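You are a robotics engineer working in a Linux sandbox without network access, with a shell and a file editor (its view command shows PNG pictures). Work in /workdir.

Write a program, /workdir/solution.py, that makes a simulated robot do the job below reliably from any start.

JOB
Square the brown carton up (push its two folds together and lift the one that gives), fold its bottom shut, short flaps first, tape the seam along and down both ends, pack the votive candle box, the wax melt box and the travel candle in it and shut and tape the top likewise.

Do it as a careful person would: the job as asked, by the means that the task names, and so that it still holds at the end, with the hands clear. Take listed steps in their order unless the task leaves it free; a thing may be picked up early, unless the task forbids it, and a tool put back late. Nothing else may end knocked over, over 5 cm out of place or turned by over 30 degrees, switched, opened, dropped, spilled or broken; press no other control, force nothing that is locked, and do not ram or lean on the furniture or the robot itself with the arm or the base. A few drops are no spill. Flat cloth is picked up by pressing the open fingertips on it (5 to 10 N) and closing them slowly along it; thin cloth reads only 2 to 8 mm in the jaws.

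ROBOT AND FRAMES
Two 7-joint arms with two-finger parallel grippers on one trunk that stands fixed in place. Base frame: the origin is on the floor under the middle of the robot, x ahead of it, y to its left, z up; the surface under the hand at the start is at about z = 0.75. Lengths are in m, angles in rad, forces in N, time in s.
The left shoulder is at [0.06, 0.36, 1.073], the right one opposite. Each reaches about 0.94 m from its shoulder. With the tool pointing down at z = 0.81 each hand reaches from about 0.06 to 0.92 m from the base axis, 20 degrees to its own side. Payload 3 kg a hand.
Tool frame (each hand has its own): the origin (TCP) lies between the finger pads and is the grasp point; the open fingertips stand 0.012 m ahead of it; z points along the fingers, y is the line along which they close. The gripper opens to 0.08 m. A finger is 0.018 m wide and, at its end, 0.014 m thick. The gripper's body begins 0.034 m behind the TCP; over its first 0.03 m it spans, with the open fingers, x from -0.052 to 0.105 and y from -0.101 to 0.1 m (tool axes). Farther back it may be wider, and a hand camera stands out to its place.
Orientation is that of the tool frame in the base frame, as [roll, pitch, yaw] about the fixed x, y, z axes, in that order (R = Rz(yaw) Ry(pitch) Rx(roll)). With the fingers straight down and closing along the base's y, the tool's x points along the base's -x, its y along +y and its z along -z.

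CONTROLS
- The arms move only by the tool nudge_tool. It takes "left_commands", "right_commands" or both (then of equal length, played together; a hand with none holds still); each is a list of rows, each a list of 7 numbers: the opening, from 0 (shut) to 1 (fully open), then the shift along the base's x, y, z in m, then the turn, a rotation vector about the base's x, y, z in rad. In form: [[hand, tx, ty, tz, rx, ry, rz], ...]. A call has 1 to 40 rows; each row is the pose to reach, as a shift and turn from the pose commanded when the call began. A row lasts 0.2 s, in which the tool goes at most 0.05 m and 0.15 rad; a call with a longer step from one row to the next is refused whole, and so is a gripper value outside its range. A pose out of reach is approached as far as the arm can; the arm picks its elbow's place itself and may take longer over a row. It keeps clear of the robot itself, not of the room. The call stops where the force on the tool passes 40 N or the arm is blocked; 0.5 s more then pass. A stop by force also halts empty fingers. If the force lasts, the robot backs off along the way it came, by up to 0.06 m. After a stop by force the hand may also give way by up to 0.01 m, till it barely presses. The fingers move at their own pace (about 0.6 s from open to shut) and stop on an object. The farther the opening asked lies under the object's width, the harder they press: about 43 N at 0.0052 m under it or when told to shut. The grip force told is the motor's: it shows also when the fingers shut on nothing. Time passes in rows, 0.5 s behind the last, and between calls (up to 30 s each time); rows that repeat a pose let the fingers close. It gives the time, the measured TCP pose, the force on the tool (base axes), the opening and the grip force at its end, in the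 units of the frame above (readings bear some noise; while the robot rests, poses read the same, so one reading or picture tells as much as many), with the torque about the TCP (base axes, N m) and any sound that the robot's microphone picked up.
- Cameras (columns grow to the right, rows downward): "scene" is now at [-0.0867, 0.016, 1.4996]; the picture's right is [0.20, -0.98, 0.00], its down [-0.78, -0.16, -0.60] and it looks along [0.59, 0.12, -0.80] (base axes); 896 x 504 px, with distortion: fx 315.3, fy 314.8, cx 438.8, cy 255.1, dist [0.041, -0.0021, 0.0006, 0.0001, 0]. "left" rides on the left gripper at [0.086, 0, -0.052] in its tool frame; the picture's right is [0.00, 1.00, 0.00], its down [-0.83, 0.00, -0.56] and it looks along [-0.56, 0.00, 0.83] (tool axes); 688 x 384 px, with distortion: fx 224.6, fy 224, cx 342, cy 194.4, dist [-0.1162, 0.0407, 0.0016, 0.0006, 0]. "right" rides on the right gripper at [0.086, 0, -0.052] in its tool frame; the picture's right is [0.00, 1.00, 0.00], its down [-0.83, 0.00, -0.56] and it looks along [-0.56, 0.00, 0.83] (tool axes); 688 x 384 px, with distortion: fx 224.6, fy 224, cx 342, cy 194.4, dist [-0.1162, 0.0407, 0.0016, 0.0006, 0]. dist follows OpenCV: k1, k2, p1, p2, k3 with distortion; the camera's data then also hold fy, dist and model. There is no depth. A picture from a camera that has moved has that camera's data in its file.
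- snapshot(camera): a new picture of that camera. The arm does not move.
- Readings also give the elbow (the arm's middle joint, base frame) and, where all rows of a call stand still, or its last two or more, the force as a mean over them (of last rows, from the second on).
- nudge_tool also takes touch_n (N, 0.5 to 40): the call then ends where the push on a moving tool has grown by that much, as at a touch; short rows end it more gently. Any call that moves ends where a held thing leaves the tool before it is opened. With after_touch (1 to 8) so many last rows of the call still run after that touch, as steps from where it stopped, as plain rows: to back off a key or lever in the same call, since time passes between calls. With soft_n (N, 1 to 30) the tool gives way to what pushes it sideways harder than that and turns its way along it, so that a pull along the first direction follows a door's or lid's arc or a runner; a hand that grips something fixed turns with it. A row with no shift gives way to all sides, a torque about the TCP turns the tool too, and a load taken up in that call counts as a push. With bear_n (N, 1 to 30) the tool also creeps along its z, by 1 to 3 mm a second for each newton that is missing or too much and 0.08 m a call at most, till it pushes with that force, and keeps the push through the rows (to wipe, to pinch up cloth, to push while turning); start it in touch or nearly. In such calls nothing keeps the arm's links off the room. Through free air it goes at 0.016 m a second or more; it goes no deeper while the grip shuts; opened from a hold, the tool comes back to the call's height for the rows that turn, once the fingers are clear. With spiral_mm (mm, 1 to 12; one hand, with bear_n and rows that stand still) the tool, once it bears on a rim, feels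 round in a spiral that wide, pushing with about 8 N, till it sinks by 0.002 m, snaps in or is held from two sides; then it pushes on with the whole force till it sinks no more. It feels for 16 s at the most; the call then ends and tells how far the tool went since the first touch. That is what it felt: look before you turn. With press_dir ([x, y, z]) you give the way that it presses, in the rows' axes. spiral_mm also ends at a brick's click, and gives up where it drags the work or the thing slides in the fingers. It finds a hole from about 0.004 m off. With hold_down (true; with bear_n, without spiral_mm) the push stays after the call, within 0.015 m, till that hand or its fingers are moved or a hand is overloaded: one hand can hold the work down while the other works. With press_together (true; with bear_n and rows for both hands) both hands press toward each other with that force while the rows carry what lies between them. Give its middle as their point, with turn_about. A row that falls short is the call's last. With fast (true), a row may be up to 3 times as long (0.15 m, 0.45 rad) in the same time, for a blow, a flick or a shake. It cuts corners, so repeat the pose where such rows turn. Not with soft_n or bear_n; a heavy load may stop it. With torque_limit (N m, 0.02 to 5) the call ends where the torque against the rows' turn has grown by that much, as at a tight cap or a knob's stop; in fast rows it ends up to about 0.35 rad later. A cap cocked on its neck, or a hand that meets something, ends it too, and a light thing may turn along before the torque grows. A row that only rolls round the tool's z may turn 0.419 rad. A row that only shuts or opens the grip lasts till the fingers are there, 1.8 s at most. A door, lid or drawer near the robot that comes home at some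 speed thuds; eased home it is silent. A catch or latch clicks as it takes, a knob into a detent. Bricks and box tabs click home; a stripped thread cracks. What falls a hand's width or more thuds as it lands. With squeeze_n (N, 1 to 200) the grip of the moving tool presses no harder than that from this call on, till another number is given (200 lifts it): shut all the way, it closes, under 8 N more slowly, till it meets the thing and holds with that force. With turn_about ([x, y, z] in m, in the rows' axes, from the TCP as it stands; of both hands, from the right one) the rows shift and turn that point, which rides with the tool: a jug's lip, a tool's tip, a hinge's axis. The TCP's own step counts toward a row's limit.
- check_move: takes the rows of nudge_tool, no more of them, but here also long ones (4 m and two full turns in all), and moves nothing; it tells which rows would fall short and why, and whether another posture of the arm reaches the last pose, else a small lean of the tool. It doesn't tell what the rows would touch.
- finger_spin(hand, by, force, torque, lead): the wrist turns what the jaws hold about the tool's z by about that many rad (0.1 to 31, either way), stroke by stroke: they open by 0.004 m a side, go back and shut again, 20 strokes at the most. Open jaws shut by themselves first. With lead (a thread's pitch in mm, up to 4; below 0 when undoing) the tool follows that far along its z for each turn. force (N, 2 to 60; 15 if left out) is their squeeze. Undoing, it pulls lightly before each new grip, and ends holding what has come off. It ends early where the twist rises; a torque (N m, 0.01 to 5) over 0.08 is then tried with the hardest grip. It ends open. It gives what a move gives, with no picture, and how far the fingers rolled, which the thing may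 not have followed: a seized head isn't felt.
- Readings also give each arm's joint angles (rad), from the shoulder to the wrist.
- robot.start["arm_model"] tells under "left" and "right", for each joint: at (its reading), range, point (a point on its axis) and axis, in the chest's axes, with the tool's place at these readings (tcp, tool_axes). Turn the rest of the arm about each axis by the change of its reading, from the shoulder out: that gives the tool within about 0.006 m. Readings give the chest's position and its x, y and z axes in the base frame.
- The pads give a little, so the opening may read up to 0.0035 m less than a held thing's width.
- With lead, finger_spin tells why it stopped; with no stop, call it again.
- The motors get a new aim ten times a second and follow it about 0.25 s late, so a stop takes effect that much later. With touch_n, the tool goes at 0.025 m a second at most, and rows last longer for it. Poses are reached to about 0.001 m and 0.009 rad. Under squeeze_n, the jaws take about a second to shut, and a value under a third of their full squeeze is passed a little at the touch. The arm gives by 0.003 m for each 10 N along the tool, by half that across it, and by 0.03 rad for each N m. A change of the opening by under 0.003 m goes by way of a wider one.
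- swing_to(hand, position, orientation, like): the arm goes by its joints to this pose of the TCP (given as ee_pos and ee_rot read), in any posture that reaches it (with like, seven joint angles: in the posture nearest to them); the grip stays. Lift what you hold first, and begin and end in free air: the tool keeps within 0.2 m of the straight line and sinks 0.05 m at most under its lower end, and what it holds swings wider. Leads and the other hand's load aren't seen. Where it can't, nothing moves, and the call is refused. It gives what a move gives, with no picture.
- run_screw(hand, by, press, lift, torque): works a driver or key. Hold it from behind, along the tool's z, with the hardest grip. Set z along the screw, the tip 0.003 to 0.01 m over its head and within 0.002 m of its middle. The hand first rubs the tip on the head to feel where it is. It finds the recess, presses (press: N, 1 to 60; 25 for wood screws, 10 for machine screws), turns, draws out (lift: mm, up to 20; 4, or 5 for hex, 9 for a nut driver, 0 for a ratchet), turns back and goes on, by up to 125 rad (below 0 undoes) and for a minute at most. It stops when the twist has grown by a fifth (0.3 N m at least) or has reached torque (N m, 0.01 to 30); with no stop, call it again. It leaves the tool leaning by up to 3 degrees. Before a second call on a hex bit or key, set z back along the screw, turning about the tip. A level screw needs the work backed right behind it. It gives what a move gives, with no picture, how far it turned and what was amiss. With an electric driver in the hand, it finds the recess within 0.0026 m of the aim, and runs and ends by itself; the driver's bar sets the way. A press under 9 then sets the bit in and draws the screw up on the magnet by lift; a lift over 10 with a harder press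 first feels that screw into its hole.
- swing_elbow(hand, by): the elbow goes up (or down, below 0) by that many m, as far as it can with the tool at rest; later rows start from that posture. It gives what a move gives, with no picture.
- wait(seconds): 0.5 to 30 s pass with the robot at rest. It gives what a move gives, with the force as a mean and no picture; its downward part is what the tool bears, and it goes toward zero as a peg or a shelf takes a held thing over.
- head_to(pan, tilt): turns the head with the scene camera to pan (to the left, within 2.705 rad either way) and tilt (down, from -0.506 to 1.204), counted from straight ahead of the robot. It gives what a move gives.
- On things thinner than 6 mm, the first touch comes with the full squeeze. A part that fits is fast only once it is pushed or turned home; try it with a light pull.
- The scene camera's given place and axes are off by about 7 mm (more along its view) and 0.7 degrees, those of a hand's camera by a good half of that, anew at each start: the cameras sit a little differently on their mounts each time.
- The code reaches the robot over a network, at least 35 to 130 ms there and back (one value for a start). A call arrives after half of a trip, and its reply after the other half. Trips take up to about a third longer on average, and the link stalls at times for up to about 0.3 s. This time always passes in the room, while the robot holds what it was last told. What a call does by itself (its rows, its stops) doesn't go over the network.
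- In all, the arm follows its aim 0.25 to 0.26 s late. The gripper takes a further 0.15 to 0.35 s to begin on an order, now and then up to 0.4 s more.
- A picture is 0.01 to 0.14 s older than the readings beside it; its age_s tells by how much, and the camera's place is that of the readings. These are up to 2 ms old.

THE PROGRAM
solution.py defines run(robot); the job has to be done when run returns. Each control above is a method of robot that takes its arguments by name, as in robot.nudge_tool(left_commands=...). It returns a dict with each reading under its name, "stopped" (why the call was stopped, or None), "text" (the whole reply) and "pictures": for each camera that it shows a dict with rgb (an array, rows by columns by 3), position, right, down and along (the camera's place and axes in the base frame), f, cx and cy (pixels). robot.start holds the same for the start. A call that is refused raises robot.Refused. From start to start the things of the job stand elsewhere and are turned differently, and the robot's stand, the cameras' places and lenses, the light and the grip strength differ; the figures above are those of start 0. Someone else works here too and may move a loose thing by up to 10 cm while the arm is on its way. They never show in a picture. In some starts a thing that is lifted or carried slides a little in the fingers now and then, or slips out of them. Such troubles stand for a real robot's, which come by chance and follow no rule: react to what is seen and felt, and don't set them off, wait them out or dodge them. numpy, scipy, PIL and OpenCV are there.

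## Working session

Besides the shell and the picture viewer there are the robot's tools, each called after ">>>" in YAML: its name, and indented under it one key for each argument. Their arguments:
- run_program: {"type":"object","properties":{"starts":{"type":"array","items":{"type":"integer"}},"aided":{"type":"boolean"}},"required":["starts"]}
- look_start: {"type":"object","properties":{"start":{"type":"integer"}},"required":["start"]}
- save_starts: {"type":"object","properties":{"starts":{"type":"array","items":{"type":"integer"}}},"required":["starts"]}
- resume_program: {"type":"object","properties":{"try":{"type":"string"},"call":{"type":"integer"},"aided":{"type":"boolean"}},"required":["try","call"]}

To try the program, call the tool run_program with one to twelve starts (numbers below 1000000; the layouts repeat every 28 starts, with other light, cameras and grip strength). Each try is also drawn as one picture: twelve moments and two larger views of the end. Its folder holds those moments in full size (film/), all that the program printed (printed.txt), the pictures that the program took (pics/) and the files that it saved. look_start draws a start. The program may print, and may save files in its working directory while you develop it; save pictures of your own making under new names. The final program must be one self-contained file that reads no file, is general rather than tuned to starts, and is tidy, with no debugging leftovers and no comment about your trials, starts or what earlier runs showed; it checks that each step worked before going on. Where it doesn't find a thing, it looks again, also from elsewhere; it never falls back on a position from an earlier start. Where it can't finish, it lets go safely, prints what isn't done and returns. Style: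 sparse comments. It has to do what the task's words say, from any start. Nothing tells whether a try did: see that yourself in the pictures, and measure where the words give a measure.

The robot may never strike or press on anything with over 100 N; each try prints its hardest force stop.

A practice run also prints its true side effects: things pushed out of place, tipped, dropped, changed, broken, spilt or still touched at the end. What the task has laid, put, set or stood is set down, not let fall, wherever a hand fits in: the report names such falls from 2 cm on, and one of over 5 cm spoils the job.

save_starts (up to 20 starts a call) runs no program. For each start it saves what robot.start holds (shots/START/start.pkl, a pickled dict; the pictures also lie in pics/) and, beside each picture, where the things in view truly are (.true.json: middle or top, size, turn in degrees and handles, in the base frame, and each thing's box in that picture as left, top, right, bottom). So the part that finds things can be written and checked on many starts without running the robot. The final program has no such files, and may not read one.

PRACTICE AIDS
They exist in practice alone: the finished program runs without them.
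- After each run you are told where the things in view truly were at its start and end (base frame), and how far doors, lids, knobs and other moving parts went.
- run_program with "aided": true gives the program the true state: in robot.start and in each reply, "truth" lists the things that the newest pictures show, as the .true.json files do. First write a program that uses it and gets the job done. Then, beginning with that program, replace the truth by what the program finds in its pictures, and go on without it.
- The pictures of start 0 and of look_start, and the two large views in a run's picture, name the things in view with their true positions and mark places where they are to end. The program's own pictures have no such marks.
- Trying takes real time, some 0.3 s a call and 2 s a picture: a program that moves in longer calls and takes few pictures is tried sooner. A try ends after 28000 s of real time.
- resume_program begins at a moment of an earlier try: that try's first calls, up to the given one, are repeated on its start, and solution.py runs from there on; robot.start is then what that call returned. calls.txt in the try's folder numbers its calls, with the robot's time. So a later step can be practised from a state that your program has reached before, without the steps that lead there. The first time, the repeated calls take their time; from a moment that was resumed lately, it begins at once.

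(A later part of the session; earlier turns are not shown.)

>>> run_program:
  starts: [28,29,31,38,41,46,50,55]
  aided: true

```text
start 28: the program ran to its end; ended at 924 s after 581 calls; force stops 0; side effects: none; picture: runs/070_start28/film.png
truly, at the start (base frame, m): brown carton middle [0.529, 0.103, 0.752], turned -104.0 degrees; votive candle box middle [0.504, 0.367, 0.77], turned 33.0 degrees; brown carton inside top [0.488, 0.113, 0.823], turned -104.0 degrees; wax melt box middle [0.345, 0.382, 0.764], turned 22.0 degrees; travel candle middle [0.616, 0.304, 0.77], turned -166.0 degrees; brown carton back wall middle [0.495, -0.033, 0.761], turned to 178.0 degrees (shut 90.0, open 0.0); brown carton back top flap middle [0.576, -0.053, 0.761], turned to 0.0 degrees (shut 90.0, open 0.0); brown carton back bottom flap middle [0.414, -0.012, 0.761], turned to 0.0 degrees (shut 90.0, open 0.0); brown carton front top flap middle [0.61, 0.082, 0.752], turned to 0.0 degrees (shut 90.0, open 0.0); brown carton left wall middle [0.536, 0.132, 0.758], turned to 2.0 degrees (shut 90.0, open 0.0); brown carton left top flap middle [0.614, 0.112, 0.758], turned to 0.0 degrees (shut 90.0, open 0.0); carton leaflet middle [0.758, 0.036, 0.883], turned -92.0 degrees; brown carton front bottom flap middle [0.448, 0.123, 0.752], turned to 0.0 degrees (shut 90.0, open 0.0); red tape gun middle [0.439, -0.211, 0.779], turned -1.0 degrees; brown carton left bottom flap middle [0.459, 0.152, 0.758], turned to 0.0 degrees (shut 90.0, open 0.0)
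truly, at the end (base frame, m): brown carton middle [0.458, 0.026, 0.8], turned -177.0 degrees; brown carton right top flap middle [0.386, 0.096, 0.844], turned to 89.8 degrees (shut 90.0, open 0.0); brown carton right wall middle [0.35, 0.093, 0.8], turned to 87.3 degrees (shut 90.0, open 0.0); brown carton back top flap middle [0.447, 0.134, 0.848], turned to 90.2 degrees (shut 90.0, open 0.0); brown carton front top flap middle [0.457, 0.062, 0.848], turned to 90.2 degrees (shut 90.0, open 0.0); brown carton back wall middle [0.445, 0.17, 0.8], turned to 92.6 degrees (shut 90.0, open 0.0); brown carton left top flap middle [0.518, 0.1, 0.844], turned to 89.8 degrees (shut 90.0, open 0.0); red tape gun middle [0.437, -0.212, 0.779], turned -1.0 degrees; carton leaflet middle [0.759, 0.036, 0.883], turned -92.0 degrees
truly, parts that move: brown carton back wall turns from 90 (shut) to 0 (open) degrees: 178 at the start, 45 to 178 on the way, 92.6 at the end; brown carton back top flap turns from 90 (shut) to 0 (open) degrees: 0 at the start, -94.9 to 90.4 on the way, 90.2 at the end; brown carton back bottom flap turns from 90 (shut) to 0 (open) degrees: 0 at the start, -1.5 to 90.3 on the way, 90 at the end; brown carton front top flap turns from 90 (shut) to 0 (open) degrees: 0 at the start, -92.8 to 90.4 on the way, 90.2 at the end; brown carton left wall turns from 90 (shut) to 0 (open) degrees: 2 at the start, 2 to 135 on the way, 87.3 at the end; brown carton left top flap turns from 90 (shut) to 0 (open) degrees: 0 at the start, 0 to 102.4 on the way, 89.8 at the end; brown carton front bottom flap turns from 90 (shut) to 0 (open) degrees: 0 at the start, -1.7 to 90.4 on the way, 90 at the end; brown carton left bottom flap turns from 90 (shut) to 0 (open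) degrees: 0 at the start, 0 to 106.7 on the way, 89.7 at the end
  AUDIT 546 left limit 0.30 agility 0.13 ['walls -0.019']
  AUDIT 551 left limit 0.33 agility 0.31 ['walls -0.021']
  AUDIT 825 left limit 0.05 agility 0.33 []
  AUDIT 826 left limit 0.05 agility 0.34 []
DONE

start 29: the program ran to its end; ended at 918 s after 602 calls; force stops 0; side effects: none; picture: runs/070_start29/film.png
truly, at the start (base frame, m): votive candle box middle [0.607, 0.507, 0.77], turned -119.0 degrees; brown carton inside top [0.448, 0.186, 0.823], turned -107.0 degrees; wax melt box middle [0.657, 0.396, 0.764], turned 9.0 degrees; travel candle middle [0.491, 0.347, 0.77], turned -142.0 degrees; brown carton back wall middle [0.446, 0.04, 0.761], turned to 178.0 degrees (shut 90.0, open 0.0); brown carton back top flap middle [0.526, 0.015, 0.761], turned to 0.0 degrees (shut 90.0, open 0.0); brown carton back bottom flap middle [0.366, 0.065, 0.761], turned to 0.0 degrees (shut 90.0, open 0.0); brown carton left wall middle [0.497, 0.203, 0.758], turned to 2.0 degrees (shut 90.0, open 0.0); brown carton front top flap middle [0.568, 0.149, 0.752], turned to 0.0 degrees (shut 90.0, open 0.0); brown carton left top flap middle [0.573, 0.179, 0.758], turned to 0.0 degrees (shut 90.0, open 0.0); brown carton front bottom flap middle [0.408, 0.199, 0.752], turned to 0.0 degrees (shut 90.0, open 0.0); brown carton left bottom flap middle [0.421, 0.226, 0.758], turned to 0.0 degrees (shut 90.0, open 0.0); red tape gun middle [0.541, -0.163, 0.779], turned -7.0 degrees
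truly, at the end (base frame, m): brown carton middle [0.514, 0.019, 0.8], turned -178.0 degrees; brown carton right top flap middle [0.442, 0.09, 0.844], turned to 89.8 degrees (shut 90.0, open 0.0); brown carton right wall middle [0.406, 0.087, 0.8], turned to 87.3 degrees (shut 90.0, open 0.0); brown carton back top flap middle [0.504, 0.127, 0.848], turned to 90.1 degrees (shut 90.0, open 0.0); brown carton front top flap middle [0.513, 0.055, 0.848], turned to 90.1 degrees (shut 90.0, open 0.0); brown carton back wall middle [0.502, 0.163, 0.8], turned to 92.7 degrees (shut 90.0, open 0.0); brown carton left top flap middle [0.574, 0.092, 0.844], turned to 89.8 degrees (shut 90.0, open 0.0); red tape gun middle [0.555, -0.174, 0.779], turned -7.0 degrees
truly, parts that move: brown carton back wall turns from 90 (shut) to 0 (open) degrees: 178 at the start, 45 to 178 on the way, 92.7 at the end; brown carton back top flap turns from 90 (shut) to 0 (open) degrees: 0 at the start, -93.1 to 90.3 on the way, 90.1 at the end; brown carton back bottom flap turns from 90 (shut) to 0 (open) degrees: 0 at the start, -1.5 to 90.3 on the way, 90 at the end; brown carton left wall turns from 90 (shut) to 0 (open) degrees: 2 at the start, 2 to 135 on the way, 87.3 at the end; brown carton front top flap turns from 90 (shut) to 0 (open) degrees: 0 at the start, -92.5 to 90.4 on the way, 90.1 at the end; brown carton left top flap turns from 90 (shut) to 0 (open) degrees: 0 at the start, 0 to 102.2 on the way, 89.8 at the end; brown carton front bottom flap turns from 90 (shut) to 0 (open) degrees: 0 at the start, -1.7 to 90.4 on the way, 90 at the end; brown carton left bottom flap turns from 90 (shut) to 0 (open) degrees: 0 at the start, 0 to 107.4 on the way, 89.7 at the end
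DONE

start 31: the program ran to its end; ended at 1231 s after 739 calls; force stops 1, the hardest at 42 N; side effects: none; picture: runs/070_start31/film.png
truly, at the start (base frame, m): votive candle box middle [0.69, -0.083, 0.77], turned 49.0 degrees; brown carton inside top [0.652, -0.237, 0.823], turned -149.0 degrees; wax melt box middle [0.84, -0.074, 0.764], turned -21.0 degrees; travel candle middle [0.868, -0.179, 0.77], turned -136.0 degrees; brown carton right wall middle [0.528, -0.361, 0.754], turned to 2.0 degrees (shut 90.0, open 0.0); brown carton right bottom flap middle [0.487, -0.292, 0.754], turned to -0.0 degrees (shut 90.0, open 0.0); brown carton back wall middle [0.554, -0.345, 0.761], turned to 178.0 degrees (shut 90.0, open 0.0); brown carton back bottom flap middle [0.511, -0.273, 0.761], turned to 0.0 degrees (shut 90.0, open 0.0); brown carton back top flap middle [0.597, -0.417, 0.761], turned to 0.0 degrees (shut 90.0, open 0.0); red tape gun middle [0.467, -0.668, 0.779], turned -48.0 degrees; brown carton front bottom flap middle [0.631, -0.201, 0.752], turned to 0.0 degrees (shut 90.0, open 0.0); brown carton front top flap middle [0.717, -0.345, 0.752], turned to 0.0 degrees (shut 90.0, open 0.0); brown carton left wall middle [0.7, -0.258, 0.758], turned to 2.0 degrees (shut 90.0, open 0.0); brown carton left bottom flap middle [0.659, -0.189, 0.758], turned to 0.0 degrees (shut 90.0, open 0.0); brown carton left top flap middle [0.741, -0.326, 0.758], turned to 0.0 degrees (shut 90.0, open 0.0); advent candle middle [0.237, -0.753, 0.808], turned 45.0 degrees
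truly, at the end (base frame, m): brown carton middle [0.5, -0.441, 0.8], turned -155.0 degrees; brown carton right top flap middle [0.406, -0.404, 0.844], turned to 89.8 degrees (shut 90.0, open 0.0); brown carton back top flap middle [0.448, -0.346, 0.848], turned to 90.2 degrees (shut 90.0, open 0.0); brown carton right wall middle [0.374, -0.421, 0.8], turned to 87.2 degrees (shut 90.0, open 0.0); brown carton front top flap middle [0.485, -0.409, 0.848], turned to 90.2 degrees (shut 90.0, open 0.0); brown carton back wall middle [0.433, -0.314, 0.8], turned to 92.8 degrees (shut 90.0, open 0.0); brown carton left top flap middle [0.527, -0.351, 0.844], turned to 89.8 degrees (shut 90.0, open 0.0); brown carton left wall middle [0.559, -0.334, 0.8], turned to 87.2 degrees (shut 90.0, open 0.0); red tape gun middle [0.466, -0.673, 0.779], turned -48.0 degrees; advent candle middle [0.198, -0.714, 0.808], turned 45.0 degrees; advent candle middle [0.237, -0.753, 0.808], turned 45.0 degrees; candle block middle [0.237, -0.753, 0.765], turned -135.0 degrees; advent candle middle [0.276, -0.792, 0.808], turned 45.0 degrees
truly, parts that move: brown carton right wall turns from 90 (shut) to 0 (open) degrees: 2 at the start, 2 to 90.2 on the way, 87.2 at the end; brown carton right bottom flap turns from 90 (shut) to 0 (open) degrees: -0 at the start, -0 to 107 on the way, 89.7 at the end; brown carton back wall turns from 90 (shut) to 0 (open) degrees: 178 at the start, 45 to 178 on the way, 92.8 at the end; brown carton back bottom flap turns from 90 (shut) to 0 (open) degrees: 0 at the start, -1.5 to 90.3 on the way, 90 at the end; brown carton back top flap turns from 90 (shut) to 0 (open) degrees: 0 at the start, -92 to 90.3 on the way, 90.2 at the end; brown carton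 front bottom flap turns from 90 (shut) to 0 (open) degrees: 0 at the start, -1.7 to 90.4 on the way, 90 at the end; brown carton front top flap turns from 90 (shut) to 0 (open) degrees: 0 at the start, -93.1 to 90.4 on the way, 90.2 at the end; brown carton left wall turns from 90 (shut) to 0 (open) degrees: 2 at the start, 2 to 135.1 on the way, 87.2 at the end
  AUDIT 306 apart -0.001 (36, 28)
  TEXT 564 ['left hand out of reach, approached as far as the arm can: row 1 (row 1: the arm would meet the other arm; short by 0.03 m and 0
  STOP 563.8 None [('left', array([ 0.0119, -0.0307, -0.1079]))]
Trouble in review: a hand fell short of its place
  TEXT 566 ["left hand out of reach, approached as far as the arm can: row 1 (row 1: the arm would meet the robot's body; short by 0.017 m a
  STOP 566.2 None [('left', array([ 0.0134, -0.0085, -0.0769])), ('right', array([ 0.0005,  0.0006, -0.0782]))]
  TEXT 567 ["left hand out of reach, approached as far as the arm can: row 1 (row 1: the arm would meet the robot's body; short by 0.02 m an
  STOP 567.0 None [('left', array([ 0.013 , -0.009 , -0.0768]))]
DONE

start 38: the program ran to its end; ended at 1173 s after 756 calls; force stops 1, the hardest at 40 N; side effects: none; picture: runs/070_start38/film.png
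truly, at the start (base frame, m): brown carton middle [0.469, 0.281, 0.752], turned -89.0 degrees; votive candle box middle [0.482, 0.478, 0.77], turned 93.0 degrees; brown carton inside top [0.427, 0.28, 0.823], turned -89.0 degrees; wax melt box middle [0.41, 0.637, 0.764], turned 116.0 degrees; travel candle middle [0.563, 0.586, 0.77], turned 147.0 degrees; brown carton left bottom flap middle [0.389, 0.31, 0.758], turned to 0.0 degrees (shut 90.0, open 0.0); brown carton left wall middle [0.469, 0.311, 0.758], turned to 2.0 degrees (shut 90.0, open 0.0); brown carton back wall middle [0.472, 0.141, 0.761], turned to 178.0 degrees (shut 90.0, open 0.0); brown carton front bottom flap middle [0.386, 0.279, 0.752], turned to 0.0 degrees (shut 90.0, open 0.0); brown carton back top flap middle [0.555, 0.142, 0.761], turned to 0.0 degrees (shut 90.0, open 0.0); brown carton back bottom flap middle [0.388, 0.14, 0.761], turned to 0.0 degrees (shut 90.0, open 0.0); brown carton left top flap middle [0.549, 0.312, 0.758], turned to 0.0 degrees (shut 90.0, open 0.0); carton leaflet middle [0.7, 0.195, 0.883], turned -88.0 degrees; brown carton front top flap middle [0.553, 0.282, 0.752], turned to 0.0 degrees (shut 90.0, open 0.0); red tape gun middle [0.444, -0.112, 0.779], turned -3.0 degrees
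truly, at the end (base frame, m): brown carton middle [0.418, 0.015, 0.8], turned -177.0 degrees; brown carton right top flap middle [0.346, 0.085, 0.844], turned to 89.8 degrees (shut 90.0, open 0.0); brown carton right wall middle [0.31, 0.082, 0.8], turned to 88.1 degrees (shut 90.0, open 0.0); brown carton back top flap middle [0.408, 0.123, 0.848], turned to 90.2 degrees (shut 90.0, open 0.0); brown carton front top flap middle [0.416, 0.051, 0.848], turned to 90.2 degrees (shut 90.0, open 0.0); brown carton back wall middle [0.407, 0.158, 0.8], turned to 91.9 degrees (shut 90.0, open 0.0); brown carton left top flap middle [0.478, 0.089, 0.844], turned to 89.8 degrees (shut 90.0, open 0.0); red tape gun middle [0.446, -0.113, 0.779], turned -4.0 degrees; carton leaflet middle [0.7, 0.195, 0.883], turned -88.0 degrees; advent candle middle [0.395, -0.315, 0.808], turned 90.0 degrees; advent candle middle [0.45, -0.315, 0.808], turned 90.0 degrees
truly, parts that move: brown carton left bottom flap turns from 90 (shut) to 0 (open) degrees: 0 at the start, 0 to 107.5 on the way, 89.7 at the end; brown carton left wall turns from 90 (shut) to 0 (open) degrees: 2 at the start, 2 to 135 on the way, 88.1 at the end; brown carton back wall turns from 90 (shut) to 0 (open) degrees: 178 at the start, 45 to 178 on the way, 91.9 at the end; brown carton front bottom flap turns from 90 (shut) to 0 (open) degrees: 0 at the start, -1.6 to 90.4 on the way, 90 at the end; brown carton back top flap turns from 90 (shut) to 0 (open) degrees: 0 at the start, -94.1 to 90.3 on the way, 90.2 at the end; brown carton back bottom flap turns from 90 (shut) to 0 (open) degrees: 0 at the start, -1.5 to 90.3 on the way, 89.9 at the end; brown carton left top flap turns from 90 (shut) to 0 (open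) degrees: 0 at the start, 0 to 103.7 on the way, 89.8 at the end; brown carton front top flap turns from 90 (shut) to 0 (open) degrees: 0 at the start, -93.7 to 90.4 on the way, 90.2 at the end
  STOP 331.4 stopped in row 23 (right hand): the force on the tool passed its limit at 40 N (the readings are from after th [('right', array
Trouble in seal: stopped in row 23 (right hand): the force on the tool passed its limit at 40 N (the readings are from after the stop); the 
  STOP 341.4 stopped in row 2 (right hand): the held thing left the tool; the commanded pose is now the measured one [('right', array([ 0.04
Trouble in lay_gun: stopped in row 2 (right hand): the held thing left the tool; the commanded pose is now the measured one
Trouble in seal: the left hand is not on the seam
  AUDIT 744 apart -0.003 (10, 10)
  STOP 768.6 stopped in row 7 (left hand): the held thing left the tool; the commanded pose is now the measured one [('left', array([-0.0001
Trouble in pack: stopped in row 7 (left hand): the held thing left the tool; the commanded pose is now the measured one
DONE

start 41: the program ran to its end; ended at 441 s after 232 calls; force stops 0; side effects: none; picture: runs/070_start41/film.png
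truly, at the start (base frame, m): votive candle box middle [0.834, -0.268, 0.77], turned 99.0 degrees; brown carton inside top [0.587, -0.28, 0.823], turned -122.0 degrees; wax melt box middle [0.847, -0.062, 0.764], turned -118.0 degrees; travel candle middle [0.931, -0.158, 0.77], turned 18.0 degrees; brown carton back wall middle [0.55, -0.421, 0.761], turned to 178.0 degrees (shut 90.0, open 0.0); brown carton back bottom flap middle [0.478, -0.377, 0.761], turned to 0.0 degrees (shut 90.0, open 0.0); brown carton right bottom flap middle [0.466, -0.405, 0.754], turned to -0.0 degrees (shut 90.0, open 0.0); brown carton back top flap middle [0.621, -0.465, 0.761], turned to 0.0 degrees (shut 90.0, open 0.0); red tape gun middle [0.428, -0.622, 0.779], turned -49.0 degrees; brown carton front bottom flap middle [0.552, -0.258, 0.752], turned to 0.0 degrees (shut 90.0, open 0.0); brown carton left wall middle [0.639, -0.277, 0.758], turned to 2.0 degrees (shut 90.0, open 0.0); brown carton left bottom flap middle [0.571, -0.235, 0.758], turned to 0.0 degrees (shut 90.0, open 0.0); brown carton front top flap middle [0.695, -0.346, 0.752], turned to 0.0 degrees (shut 90.0, open 0.0); brown carton left top flap middle [0.707, -0.319, 0.758], turned to 0.0 degrees (shut 90.0, open 0.0); carton leaflet middle [0.87, -0.675, 0.883], turned -140.0 degrees
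truly, at the end (base frame, m): brown carton middle [0.567, -0.385, 0.869], turned 4.0 degrees; votive candle box middle [0.834, -0.268, 0.77], turned 99.0 degrees; brown carton inside top [0.562, -0.313, 0.911], turned 4.0 degrees; wax melt box middle [0.847, -0.062, 0.764], turned -118.0 degrees; travel candle middle [0.931, -0.158, 0.77], turned 18.0 degrees; brown carton left bottom flap middle [0.496, -0.317, 0.915], turned to 86.9 degrees (shut 90.0, open 0.0); brown carton back bottom flap middle [0.559, -0.269, 0.939], turned to 51.6 degrees (shut 90.0, open 0.0); brown carton front bottom flap middle [0.565, -0.357, 0.939], turned to 51.6 degrees (shut 90.0, open 0.0); brown carton left wall middle [0.461, -0.32, 0.869], turned to 89.9 degrees (shut 90.0, open 0.0); brown carton back wall middle [0.558, -0.241, 0.869], turned to 90.1 degrees (shut 90.0, open 0.0); brown carton right wall middle [0.664, -0.306, 0.869], turned to 89.9 degrees (shut 90.0, open 0.0); brown carton left top flap middle [0.461, -0.32, 0.789], turned to 0.0 degrees (shut 90.0, open 0.0); brown carton back top flap middle [0.558, -0.242, 0.785], turned to 1.3 degrees (shut 90.0, open 0.0); brown carton front top flap middle [0.567, -0.385, 0.785], turned to 0.1 degrees (shut 90.0, open 0.0); brown carton right top flap middle [0.664, -0.307, 0.789], turned to -0.1 degrees (shut 90.0, open 0.0); red tape gun middle [0.428, -0.622, 0.779], turned -49.0 degrees
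truly, parts that move: brown carton back wall turns from 90 (shut) to 0 (open) degrees: 178 at the start, 45 to 178 on the way, 90.1 at the end; brown carton back bottom flap turns from 90 (shut) to 0 (open) degrees: 0 at the start, -1.5 to 90.3 on the way, 51.6 at the end; brown carton right bottom flap turns from 90 (shut) to 0 (open) degrees: -0 at the start, -0 to 107.3 on the way, 86.9 at the end; brown carton back top flap turns from 90 (shut) to 0 (open) degrees: 0 at the start, -0.1 to 3.2 on the way, 1.3 at the end; brown carton front bottom flap turns from 90 (shut) to 0 (open) degrees: 0 at the start, -1.7 to 90.4 on the way, 51.6 at the end; brown carton left wall turns from 90 (shut) to 0 (open) degrees: 2 at the start, 2 to 135.1 on the way, 89.9 at the end; brown carton left bottom flap turns from 90 (shut) to 0 (open) degrees: 0 at the start, 0 to 103.7 on the way, 86.9 at the end; brown carton front top flap turns from 90 (shut) to 0 (open) degrees: 0 at the start, -0.4 to 2 on the way, 0.1 at the end
  AUDIT 252 apart -0.001 (36, 28)
  AUDIT 254 apart -0.003 (36, 28)
Trouble in seal: carton_parts() missing 1 required positional argument: 'shear'
Trouble in seal: carton_parts() missing 1 required positional argument: 'shear'
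Trouble in seal: carton_parts() missing 1 required positional argument: 'shear'
Trouble in seal: carton_parts() missing 1 required positional argument: 'shear'
Trouble in seal: carton_parts() missing 1 required positional argument: 'shear'
UNDONE shutting and taping the bottom, packing the votive candle box, packing the wax melt box, packing the travel candle, shutting and taping the top

start 46: the program ran to its end; ended at 1358 s after 813 calls; force stops 0; side effects: none; picture: runs/070_start46/film.png
truly, at the start (base frame, m): brown carton middle [0.41, 0.237, 0.752], turned 17.0 degrees; votive candle box middle [0.484, 0.568, 0.77], turned -44.0 degrees; brown carton inside top [0.422, 0.197, 0.823], turned 17.0 degrees; wax melt box middle [0.32, 0.447, 0.764], turned 105.0 degrees; travel candle middle [0.459, 0.471, 0.77], turned 14.0 degrees; red tape gun middle [0.472, -0.039, 0.779], turned 13.0 degrees; brown carton left bottom flap middle [0.405, 0.152, 0.758], turned to 0.0 degrees (shut 90.0, open 0.0); brown carton front bottom flap middle [0.435, 0.157, 0.752], turned to 0.0 degrees (shut 90.0, open 0.0); brown carton back bottom flap middle [0.568, 0.198, 0.761], turned to 0.0 degrees (shut 90.0, open 0.0); brown carton left wall middle [0.381, 0.228, 0.758], turned to 2.0 degrees (shut 90.0, open 0.0); brown carton left top flap middle [0.357, 0.304, 0.758], turned to 0.0 degrees (shut 90.0, open 0.0); brown carton front top flap middle [0.385, 0.317, 0.752], turned to 0.0 degrees (shut 90.0, open 0.0); brown carton back wall middle [0.543, 0.278, 0.761], turned to 178.0 degrees (shut 90.0, open 0.0); brown carton back top flap middle [0.519, 0.359, 0.761], turned to 0.0 degrees (shut 90.0, open 0.0); carton leaflet middle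 [0.781, 0.164, 0.883], turned -97.0 degrees
truly, at the end (base frame, m): brown carton middle [0.452, 0.243, 0.8], turned 0.0 degrees; brown carton left top flap middle [0.389, 0.173, 0.844], turned to 89.9 degrees (shut 90.0, open 0.0); brown carton left wall middle [0.354, 0.171, 0.8], turned to 87.3 degrees (shut 90.0, open 0.0); brown carton front top flap middle [0.452, 0.207, 0.848], turned to 90.2 degrees (shut 90.0, open 0.0); brown carton back top flap middle [0.459, 0.135, 0.848], turned to 90.1 degrees (shut 90.0, open 0.0); brown carton back wall middle [0.459, 0.099, 0.8], turned to 92.7 degrees (shut 90.0, open 0.0); brown carton right top flap middle [0.522, 0.169, 0.844], turned to 89.9 degrees (shut 90.0, open 0.0); red tape gun middle [0.473, -0.044, 0.779], turned 13.0 degrees
truly, parts that move: brown carton left bottom flap turns from 90 (shut) to 0 (open) degrees: 0 at the start, 0 to 105.5 on the way, 89.7 at the end; brown carton front bottom flap turns from 90 (shut) to 0 (open) degrees: 0 at the start, -1.1 to 90.4 on the way, 90 at the end; brown carton back bottom flap turns from 90 (shut) to 0 (open) degrees: 0 at the start, -1.8 to 90.3 on the way, 90 at the end; brown carton left wall turns from 90 (shut) to 0 (open) degrees: 2 at the start, 2 to 135 on the way, 87.3 at the end; brown carton left top flap turns from 90 (shut) to 0 (open) degrees: 0 at the start, 0 to 103.4 on the way, 89.9 at the end; brown carton front top flap turns from 90 (shut) to 0 (open) degrees: 0 at the start, -93.1 to 90.4 on the way, 90.2 at the end; brown carton back wall turns from 90 (shut) to 0 (open) degrees: 178 at the start, 45 to 178 on the way, 92.7 at the end; brown carton back top flap turns from 90 (shut) to 0 (open) degrees: 0 at the start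, -93.4 to 90.4 on the way, 90.1 at the end
Trouble in pack: the carton has been moved
Trouble in pack: the left arm cannot swing to its place
  STOP 866.0 stopped in row 7 (left hand): the held thing left the tool; the commanded pose is now the measured one [('left', array([-0.0008
Trouble in pack: stopped in row 7 (left hand): the held thing left the tool; the commanded pose is now the measured one
Trouble in seal: carton_parts() missing 1 required positional argument: 'shear'
Trouble in seal: carton_parts() missing 1 required positional argument: 'shear'
Trouble in seal: carton_parts() missing 1 required positional argument: 'shear'
  AUDIT 1252 left limit 0.02 agility 0.33 []
DONE

start 50: the program ran to its end; ended at 831 s after 477 calls; force stops 0; side effects: none; picture: runs/070_start50/film.png
truly, at the start (base frame, m): votive candle box middle [0.784, -0.136, 0.77], turned 22.0 degrees; brown carton inside top [0.665, -0.315, 0.823], turned -120.0 degrees; wax melt box middle [0.709, -0.086, 0.764], turned -138.0 degrees; travel candle middle [0.863, -0.048, 0.77], turned 47.0 degrees; brown carton back bottom flap middle [0.558, -0.415, 0.761], turned to 0.0 degrees (shut 90.0, open 0.0); brown carton right bottom flap middle [0.547, -0.443, 0.754], turned to -0.0 degrees (shut 90.0, open 0.0); brown carton front bottom flap middle [0.629, -0.294, 0.752], turned to 0.0 degrees (shut 90.0, open 0.0); brown carton left bottom flap middle [0.647, -0.27, 0.758], turned to 0.0 degrees (shut 90.0, open 0.0); brown carton back wall middle [0.631, -0.457, 0.761], turned to 178.0 degrees (shut 90.0, open 0.0); red tape gun middle [0.434, -0.565, 0.779], turned -28.0 degrees; brown carton left wall middle [0.716, -0.31, 0.758], turned to 2.0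 degrees (shut 90.0, open 0.0); brown carton back top flap middle [0.703, -0.499, 0.761], turned to 0.0 degrees (shut 90.0, open 0.0); brown carton left top flap middle [0.785, -0.35, 0.758], turned to 0.0 degrees (shut 90.0, open 0.0)
truly, at the end (base frame, m): brown carton middle [0.613, -0.375, 0.8], turned -163.0 degrees; votive candle box middle [0.632, -0.297, 0.777], turned 17.0 degrees; brown carton inside top [0.592, -0.307, 0.758], turned -163.0 degrees; wax melt box middle [0.63, -0.297, 0.811], turned -162.0 degrees; travel candle middle [0.863, -0.048, 0.77], turned 47.0 degrees; brown carton left top flap middle [0.687, -0.277, 0.88], turned to -0.8 degrees (shut 90.0, open 0.0); brown carton back top flap middle [0.557, -0.215, 0.873], turned to -45.9 degrees (shut 90.0, open 0.0); brown carton left wall middle [0.686, -0.277, 0.8], turned to 87.3 degrees (shut 90.0, open 0.0); brown carton back wall middle [0.564, -0.24, 0.8], turned to 92.7 degrees (shut 90.0, open 0.0); brown carton front top flap middle [0.621, -0.4, 0.873], turned to -46.4 degrees (shut 90.0, open 0.0); brown carton back bottom flap middle [0.575, -0.274, 0.752], turned to 90.0 degrees (shut 90.0, open 0.0); brown carton right top flap middle [0.492, -0.338, 0.88], turned to -0.1 degrees (shut 90.0, open 0.0); brown carton front bottom flap middle [0.603, -0.341, 0.752], turned to 90.0 degrees (shut 90.0, open 0.0); brown carton right wall middle [0.492, -0.338, 0.8], turned to 87.3 degrees (shut 90.0, open 0.0); brown carton right bottom flap middle [0.525, -0.326, 0.755], turned to 89.7 degrees (shut 90.0, open 0.0)
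truly, parts that move: brown carton back bottom flap turns from 90 (shut) to 0 (open) degrees: 0 at the start, -1.5 to 90.3 on the way, 90 at the end; brown carton right bottom flap turns from 90 (shut) to 0 (open) degrees: -0 at the start, -0 to 106.6 on the way, 89.7 at the end; brown carton front bottom flap turns from 90 (shut) to 0 (open) degrees: 0 at the start, -1.9 to 90.4 on the way, 90 at the end; brown carton left bottom flap turns from 90 (shut) to 0 (open) degrees: 0 at the start, 0 to 104.7 on the way, 89.7 at the end; brown carton back wall turns from 90 (shut) to 0 (open) degrees: 178 at the start, 45 to 178 on the way, 92.7 at the end; brown carton left wall turns from 90 (shut) to 0 (open) degrees: 2 at the start, 2 to 135 on the way, 87.3 at the end; brown carton back top flap turns from 90 (shut) to 0 (open) degrees: 0 at the start, -92.1 to 2 on the way, -45.9 at the end; brown carton left top flap turns from 90 (shut) to 0 (open) degrees: 0 at the start, -1.2 to 0.7 on the way, -0.8 at the end
  TEXT 700 ['the right wrist leant on something, up to 19 N']
  STOP 700.2 stopped in row 5 (right hand): the arm was blocked (hand on something outside); the commanded pose is now the  [('right', array
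Trouble in pack: stopped in row 5 (right hand): the arm was blocked (hand on something outside); the commanded pose is now the measured one
  TEXT 705 ['the right wrist leant on something, up to 8 N']
  TEXT 729 ['the right wrist leant on something, up to 14 N']
  STOP 728.6 stopped in row 5 (right hand): the arm was blocked (hand on something outside); the commanded pose is now the  [('right', array
Trouble in pack: stopped in row 5 (right hand): the arm was blocked (hand on something outside); the commanded pose is now the measured one
  TEXT 733 ['the right wrist leant on something, up to 7 N']
UNDONE packing the travel candle, shutting and taping the top

start 55: the program ran to its end; ended at 791 s after 455 calls; force stops 0; side effects: none; picture: runs/070_start55/film.png
truly, at the start (base frame, m): votive candle box middle [0.429, 0.472, 0.77], turned 140.0 degrees; brown carton inside top [0.412, 0.229, 0.823], turned -124.0 degrees; wax melt box middle [0.321, 0.411, 0.764], turned 66.0 degrees; travel candle middle [0.536, 0.458, 0.77], turned -53.0 degrees; carton leaflet middle [0.695, 0.122, 0.883], turned -93.0 degrees; brown carton front top flap middle [0.516, 0.158, 0.752], turned to 0.0 degrees (shut 90.0, open 0.0); brown carton left top flap middle [0.53, 0.185, 0.758], turned to 0.0 degrees (shut 90.0, open 0.0); brown carton back top flap middle [0.438, 0.042, 0.761], turned to 0.0 degrees (shut 90.0, open 0.0); red tape gun middle [0.554, -0.2, 0.779], turned 5.0 degrees; brown carton left wall middle [0.464, 0.23, 0.758], turned to 2.0 degrees (shut 90.0, open 0.0); brown carton left bottom flap middle [0.398, 0.275, 0.758], turned to 0.0 degrees (shut 90.0, open 0.0); brown carton back wall middle [0.368, 0.089, 0.761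], turned to 178.0 degrees (shut 90.0, open 0.0); brown carton front bottom flap middle [0.378, 0.252, 0.752], turned to 0.0 degrees (shut 90.0, open 0.0); brown carton back bottom flap middle [0.299, 0.136, 0.761], turned to 0.0 degrees (shut 90.0, open 0.0)
truly, at the end (base frame, m): brown carton middle [0.399, -0.015, 0.8], turned -177.0 degrees; votive candle box middle [0.43, 0.058, 0.777], turned -177.0 degrees; wax melt box middle [0.321, 0.411, 0.764], turned 66.0 degrees; travel candle middle [0.536, 0.458, 0.77], turned -53.0 degrees; brown carton back top flap middle [0.384, 0.154, 0.872], turned to -46.8 degrees (shut 90.0, open 0.0); brown carton back wall middle [0.385, 0.128, 0.8], turned to 92.7 degrees (shut 90.0, open 0.0); brown carton left top flap middle [0.493, 0.062, 0.88], turned to 1.3 degrees (shut 90.0, open 0.0); brown carton right top flap middle [0.29, 0.051, 0.88], turned to -0.0 degrees (shut 90.0, open 0.0); brown carton left wall middle [0.494, 0.062, 0.8], turned to 87.3 degrees (shut 90.0, open 0.0); brown carton back bottom flap middle [0.387, 0.092, 0.752], turned to 90.0 degrees (shut 90.0, open 0.0); brown carton right wall middle [0.29, 0.051, 0.8], turned to 87.3 degrees (shut 90.0, open 0.0); brown carton front top flap middle [0.4, -0.041, 0.873], turned to -46.5 degrees (shut 90.0, open 0.0); brown carton left bottom flap middle [0.458, 0.058, 0.755], turned to 89.7 degrees (shut 90.0, open 0.0); brown carton right bottom flap middle [0.326, 0.054, 0.755], turned to 89.7 degrees (shut 90.0, open 0.0); carton leaflet middle [0.695, 0.122, 0.883], turned -93.0 degrees; brown carton front bottom flap middle [0.397, 0.02, 0.752], turned to 90.0 degrees (shut 90.0, open 0.0)
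truly, parts that move: brown carton front top flap turns from 90 (shut) to 0 (open) degrees: 0 at the start, -93.1 to 2.7 on the way, -46.5 at the end; brown carton left top flap turns from 90 (shut) to 0 (open) degrees: 0 at the start, 0 to 1.3 on the way, 1.3 at the end; brown carton back top flap turns from 90 (shut) to 0 (open) degrees: 0 at the start, -93.6 to 3 on the way, -46.8 at the end; brown carton left wall turns from 90 (shut) to 0 (open) degrees: 2 at the start, 2 to 135.1 on the way, 87.3 at the end; brown carton left bottom flap turns from 90 (shut) to 0 (open) degrees: 0 at the start, 0 to 107.2 on the way, 89.7 at the end; brown carton back wall turns from 90 (shut) to 0 (open) degrees: 178 at the start, 45 to 178 on the way, 92.7 at the end; brown carton front bottom flap turns from 90 (shut) to 0 (open) degrees: 0 at the start, -1.7 to 90.4 on the way, 90 at the end; brown carton back bottom flap turns from 90 (shut) to 0 (open) degrees: 0 at the start, -1.5 to 90.3 on the way, 90 at the end
  STOP 597.1 stopped in row 2 (left hand): the held thing left the tool; the commanded pose is now the measured one [('left', array([ 0.0001
Trouble in pack: stopped in row 2 (left hand): the held thing left the tool; the commanded pose is now the measured one
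Trouble in pack: the right arm cannot swing to its place
Trouble in pack: the right arm cannot swing to its place
Trouble in pack: the right arm cannot swing to its place
Trouble in pack: the right arm cannot swing to its place
UNDONE packing the wax melt box, packing the travel candle, shutting and taping the top
```

```bash
cd /workdir && ls && wc -l src/*.py && cat v/dryall.txt | tail -60
```

```text
__pycache__
cache.py
col.py
crop.py
dims.py
dry.py
dryall.sh
ed.py
exp
kin.py
last.sh
lay.py
lib0.py
lib1.py
mk.sh
off.py
ovl.py
pics
pp.py
rl.sh
rs.sh
run.tmp
runs
sheet.py
shots
sim.py
solution.py
src
src_050
start0
stubs.py
t1.py
t2.py
t3.py
t4.py
t5.py
t6.py
t7.py
t8.py
t9.py
tv.py
unfold.py
v
vis.py
   170 src/a_geom.py
   119 src/b_arm.py
   258 src/c_rig.py
   204 src/d_view.py
   170 src/e_things.py
   306 src/f_moves.py
   180 src/g_site.py
   214 src/h_eyes.py
   103 src/i_roll.py
   505 src/j_job.py
   179 src/z_dev.py
  2408 total
 undone [] swings 29 [('square', 270)]
 363s
layout 19
 undone [] swings 25 []
 79s
layout 20
 square LOW 5 right 0.18 [ 2.8 1.3 3.3 3.4 2. 1.4 -4.7]
 spread_longs AUDIT 221 apart -0.006 (10, 10)
 undone [] swings 26 []
 65s
layout 21
 square park wax melt box (0.4221, 0.3328, 15.8) (0.4030, 0.3600, 15.8)
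 undone [] swings 28 []
 70s
layout 22
 square park votive candle box (0.7834, -0.1361, 22.8) (0.7861, -0.1448, -45.9)
 square park wax melt box (0.7088, -0.0862, 42.1) (0.4002, -0.3785, -46.1)
 square LOW 24 left -0.12 [ 1.6 -0.1 5.4 14.2 2. 1.4 100. ]
 seal AUDIT 99 apart -0.001 (36, 28)
 tip LOW 241 left 0.25 [ 0.2 1. 0.5 1. 2. 0.8 21.5]
 pack park travel candle (0.8630, -0.0480, 0.0) (0.7291, -0.1721, 0.0)
 seal AUDIT 349 apart -0.015 (32, 10)
 seal AUDIT 350 apart -0.014 (32, 10)
 undone [] swings 26 [('plan', 30), ('square', 59)]
 147s
layout 23
 square LOW 13 right 0.29 [ 1.5 1.7 2.8 0.8 2. 0.9 -0.7]
 undone [] swings 23 [('square', 27)]
 78s
layout 24
 spread_longs AUDIT 232 apart -0.005 (10, 10)
 pack park wax melt box (0.4920, 0.5147, 85.6) (0.4969, 0.3243, 85.6)
 pack park travel candle (0.6195, 0.5334, 2.9) (0.5568, 0.3037, 2.9)
 undone [] swings 29 []
 62s
layout 25
 undone [] swings 27 []
 72s
layout 26
 spread_longs AUDIT 234 apart -0.004 (10, 10)
 pack LOW 271 left 0.26 [ 1.2 2.8 0.1 0.8 2. 0.7 100. ]
 undone [] swings 26 [('square', 31)]
 104s
layout 27
 survey AUDIT 1 left limit 0.30 agility 0.53 ['walls -0.019']
 seal Trouble in seal: there is no clear way for the right arm
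 seal FAILED seal:2032 shut_longs:2005 enter:463
 seal LOW 80 left 0.32 [ 0.2 1.1 3.5 12.4 1.9 1.1 2.5]
 seal AUDIT 144 left limit -0.08 agility 0.29 []
 seal AUDIT 145 left limit -0.08 agility 0.29 []
 spread_longs AUDIT 250 apart -0.003 (9, 10)
 pack park wax melt box (0.3209, 0.4081, 65.9) (0.3330, 0.3600, 65.9)
 seal LOW 355 left -0.03 [-0. 1.9 4.3 7.8 1.9 0.7 3.5]
 seal Trouble in seal: the left hand cannot reach its place
 seal FAILED seal:2032 shut_longs:2016 enter:455
 seal LOW 377 right 0.36 [0.5 1.1 1.1 0.5 0.3 0.6 5.4]
 seal AUDIT 434 left limit -0.04 agility 0.32 []
 seal AUDIT 435 left limit -0.04 agility 0.32 []
 undone [] swings 41 [('plan', 45), ('plan', 51), ('plan', 39)]
 227s
```

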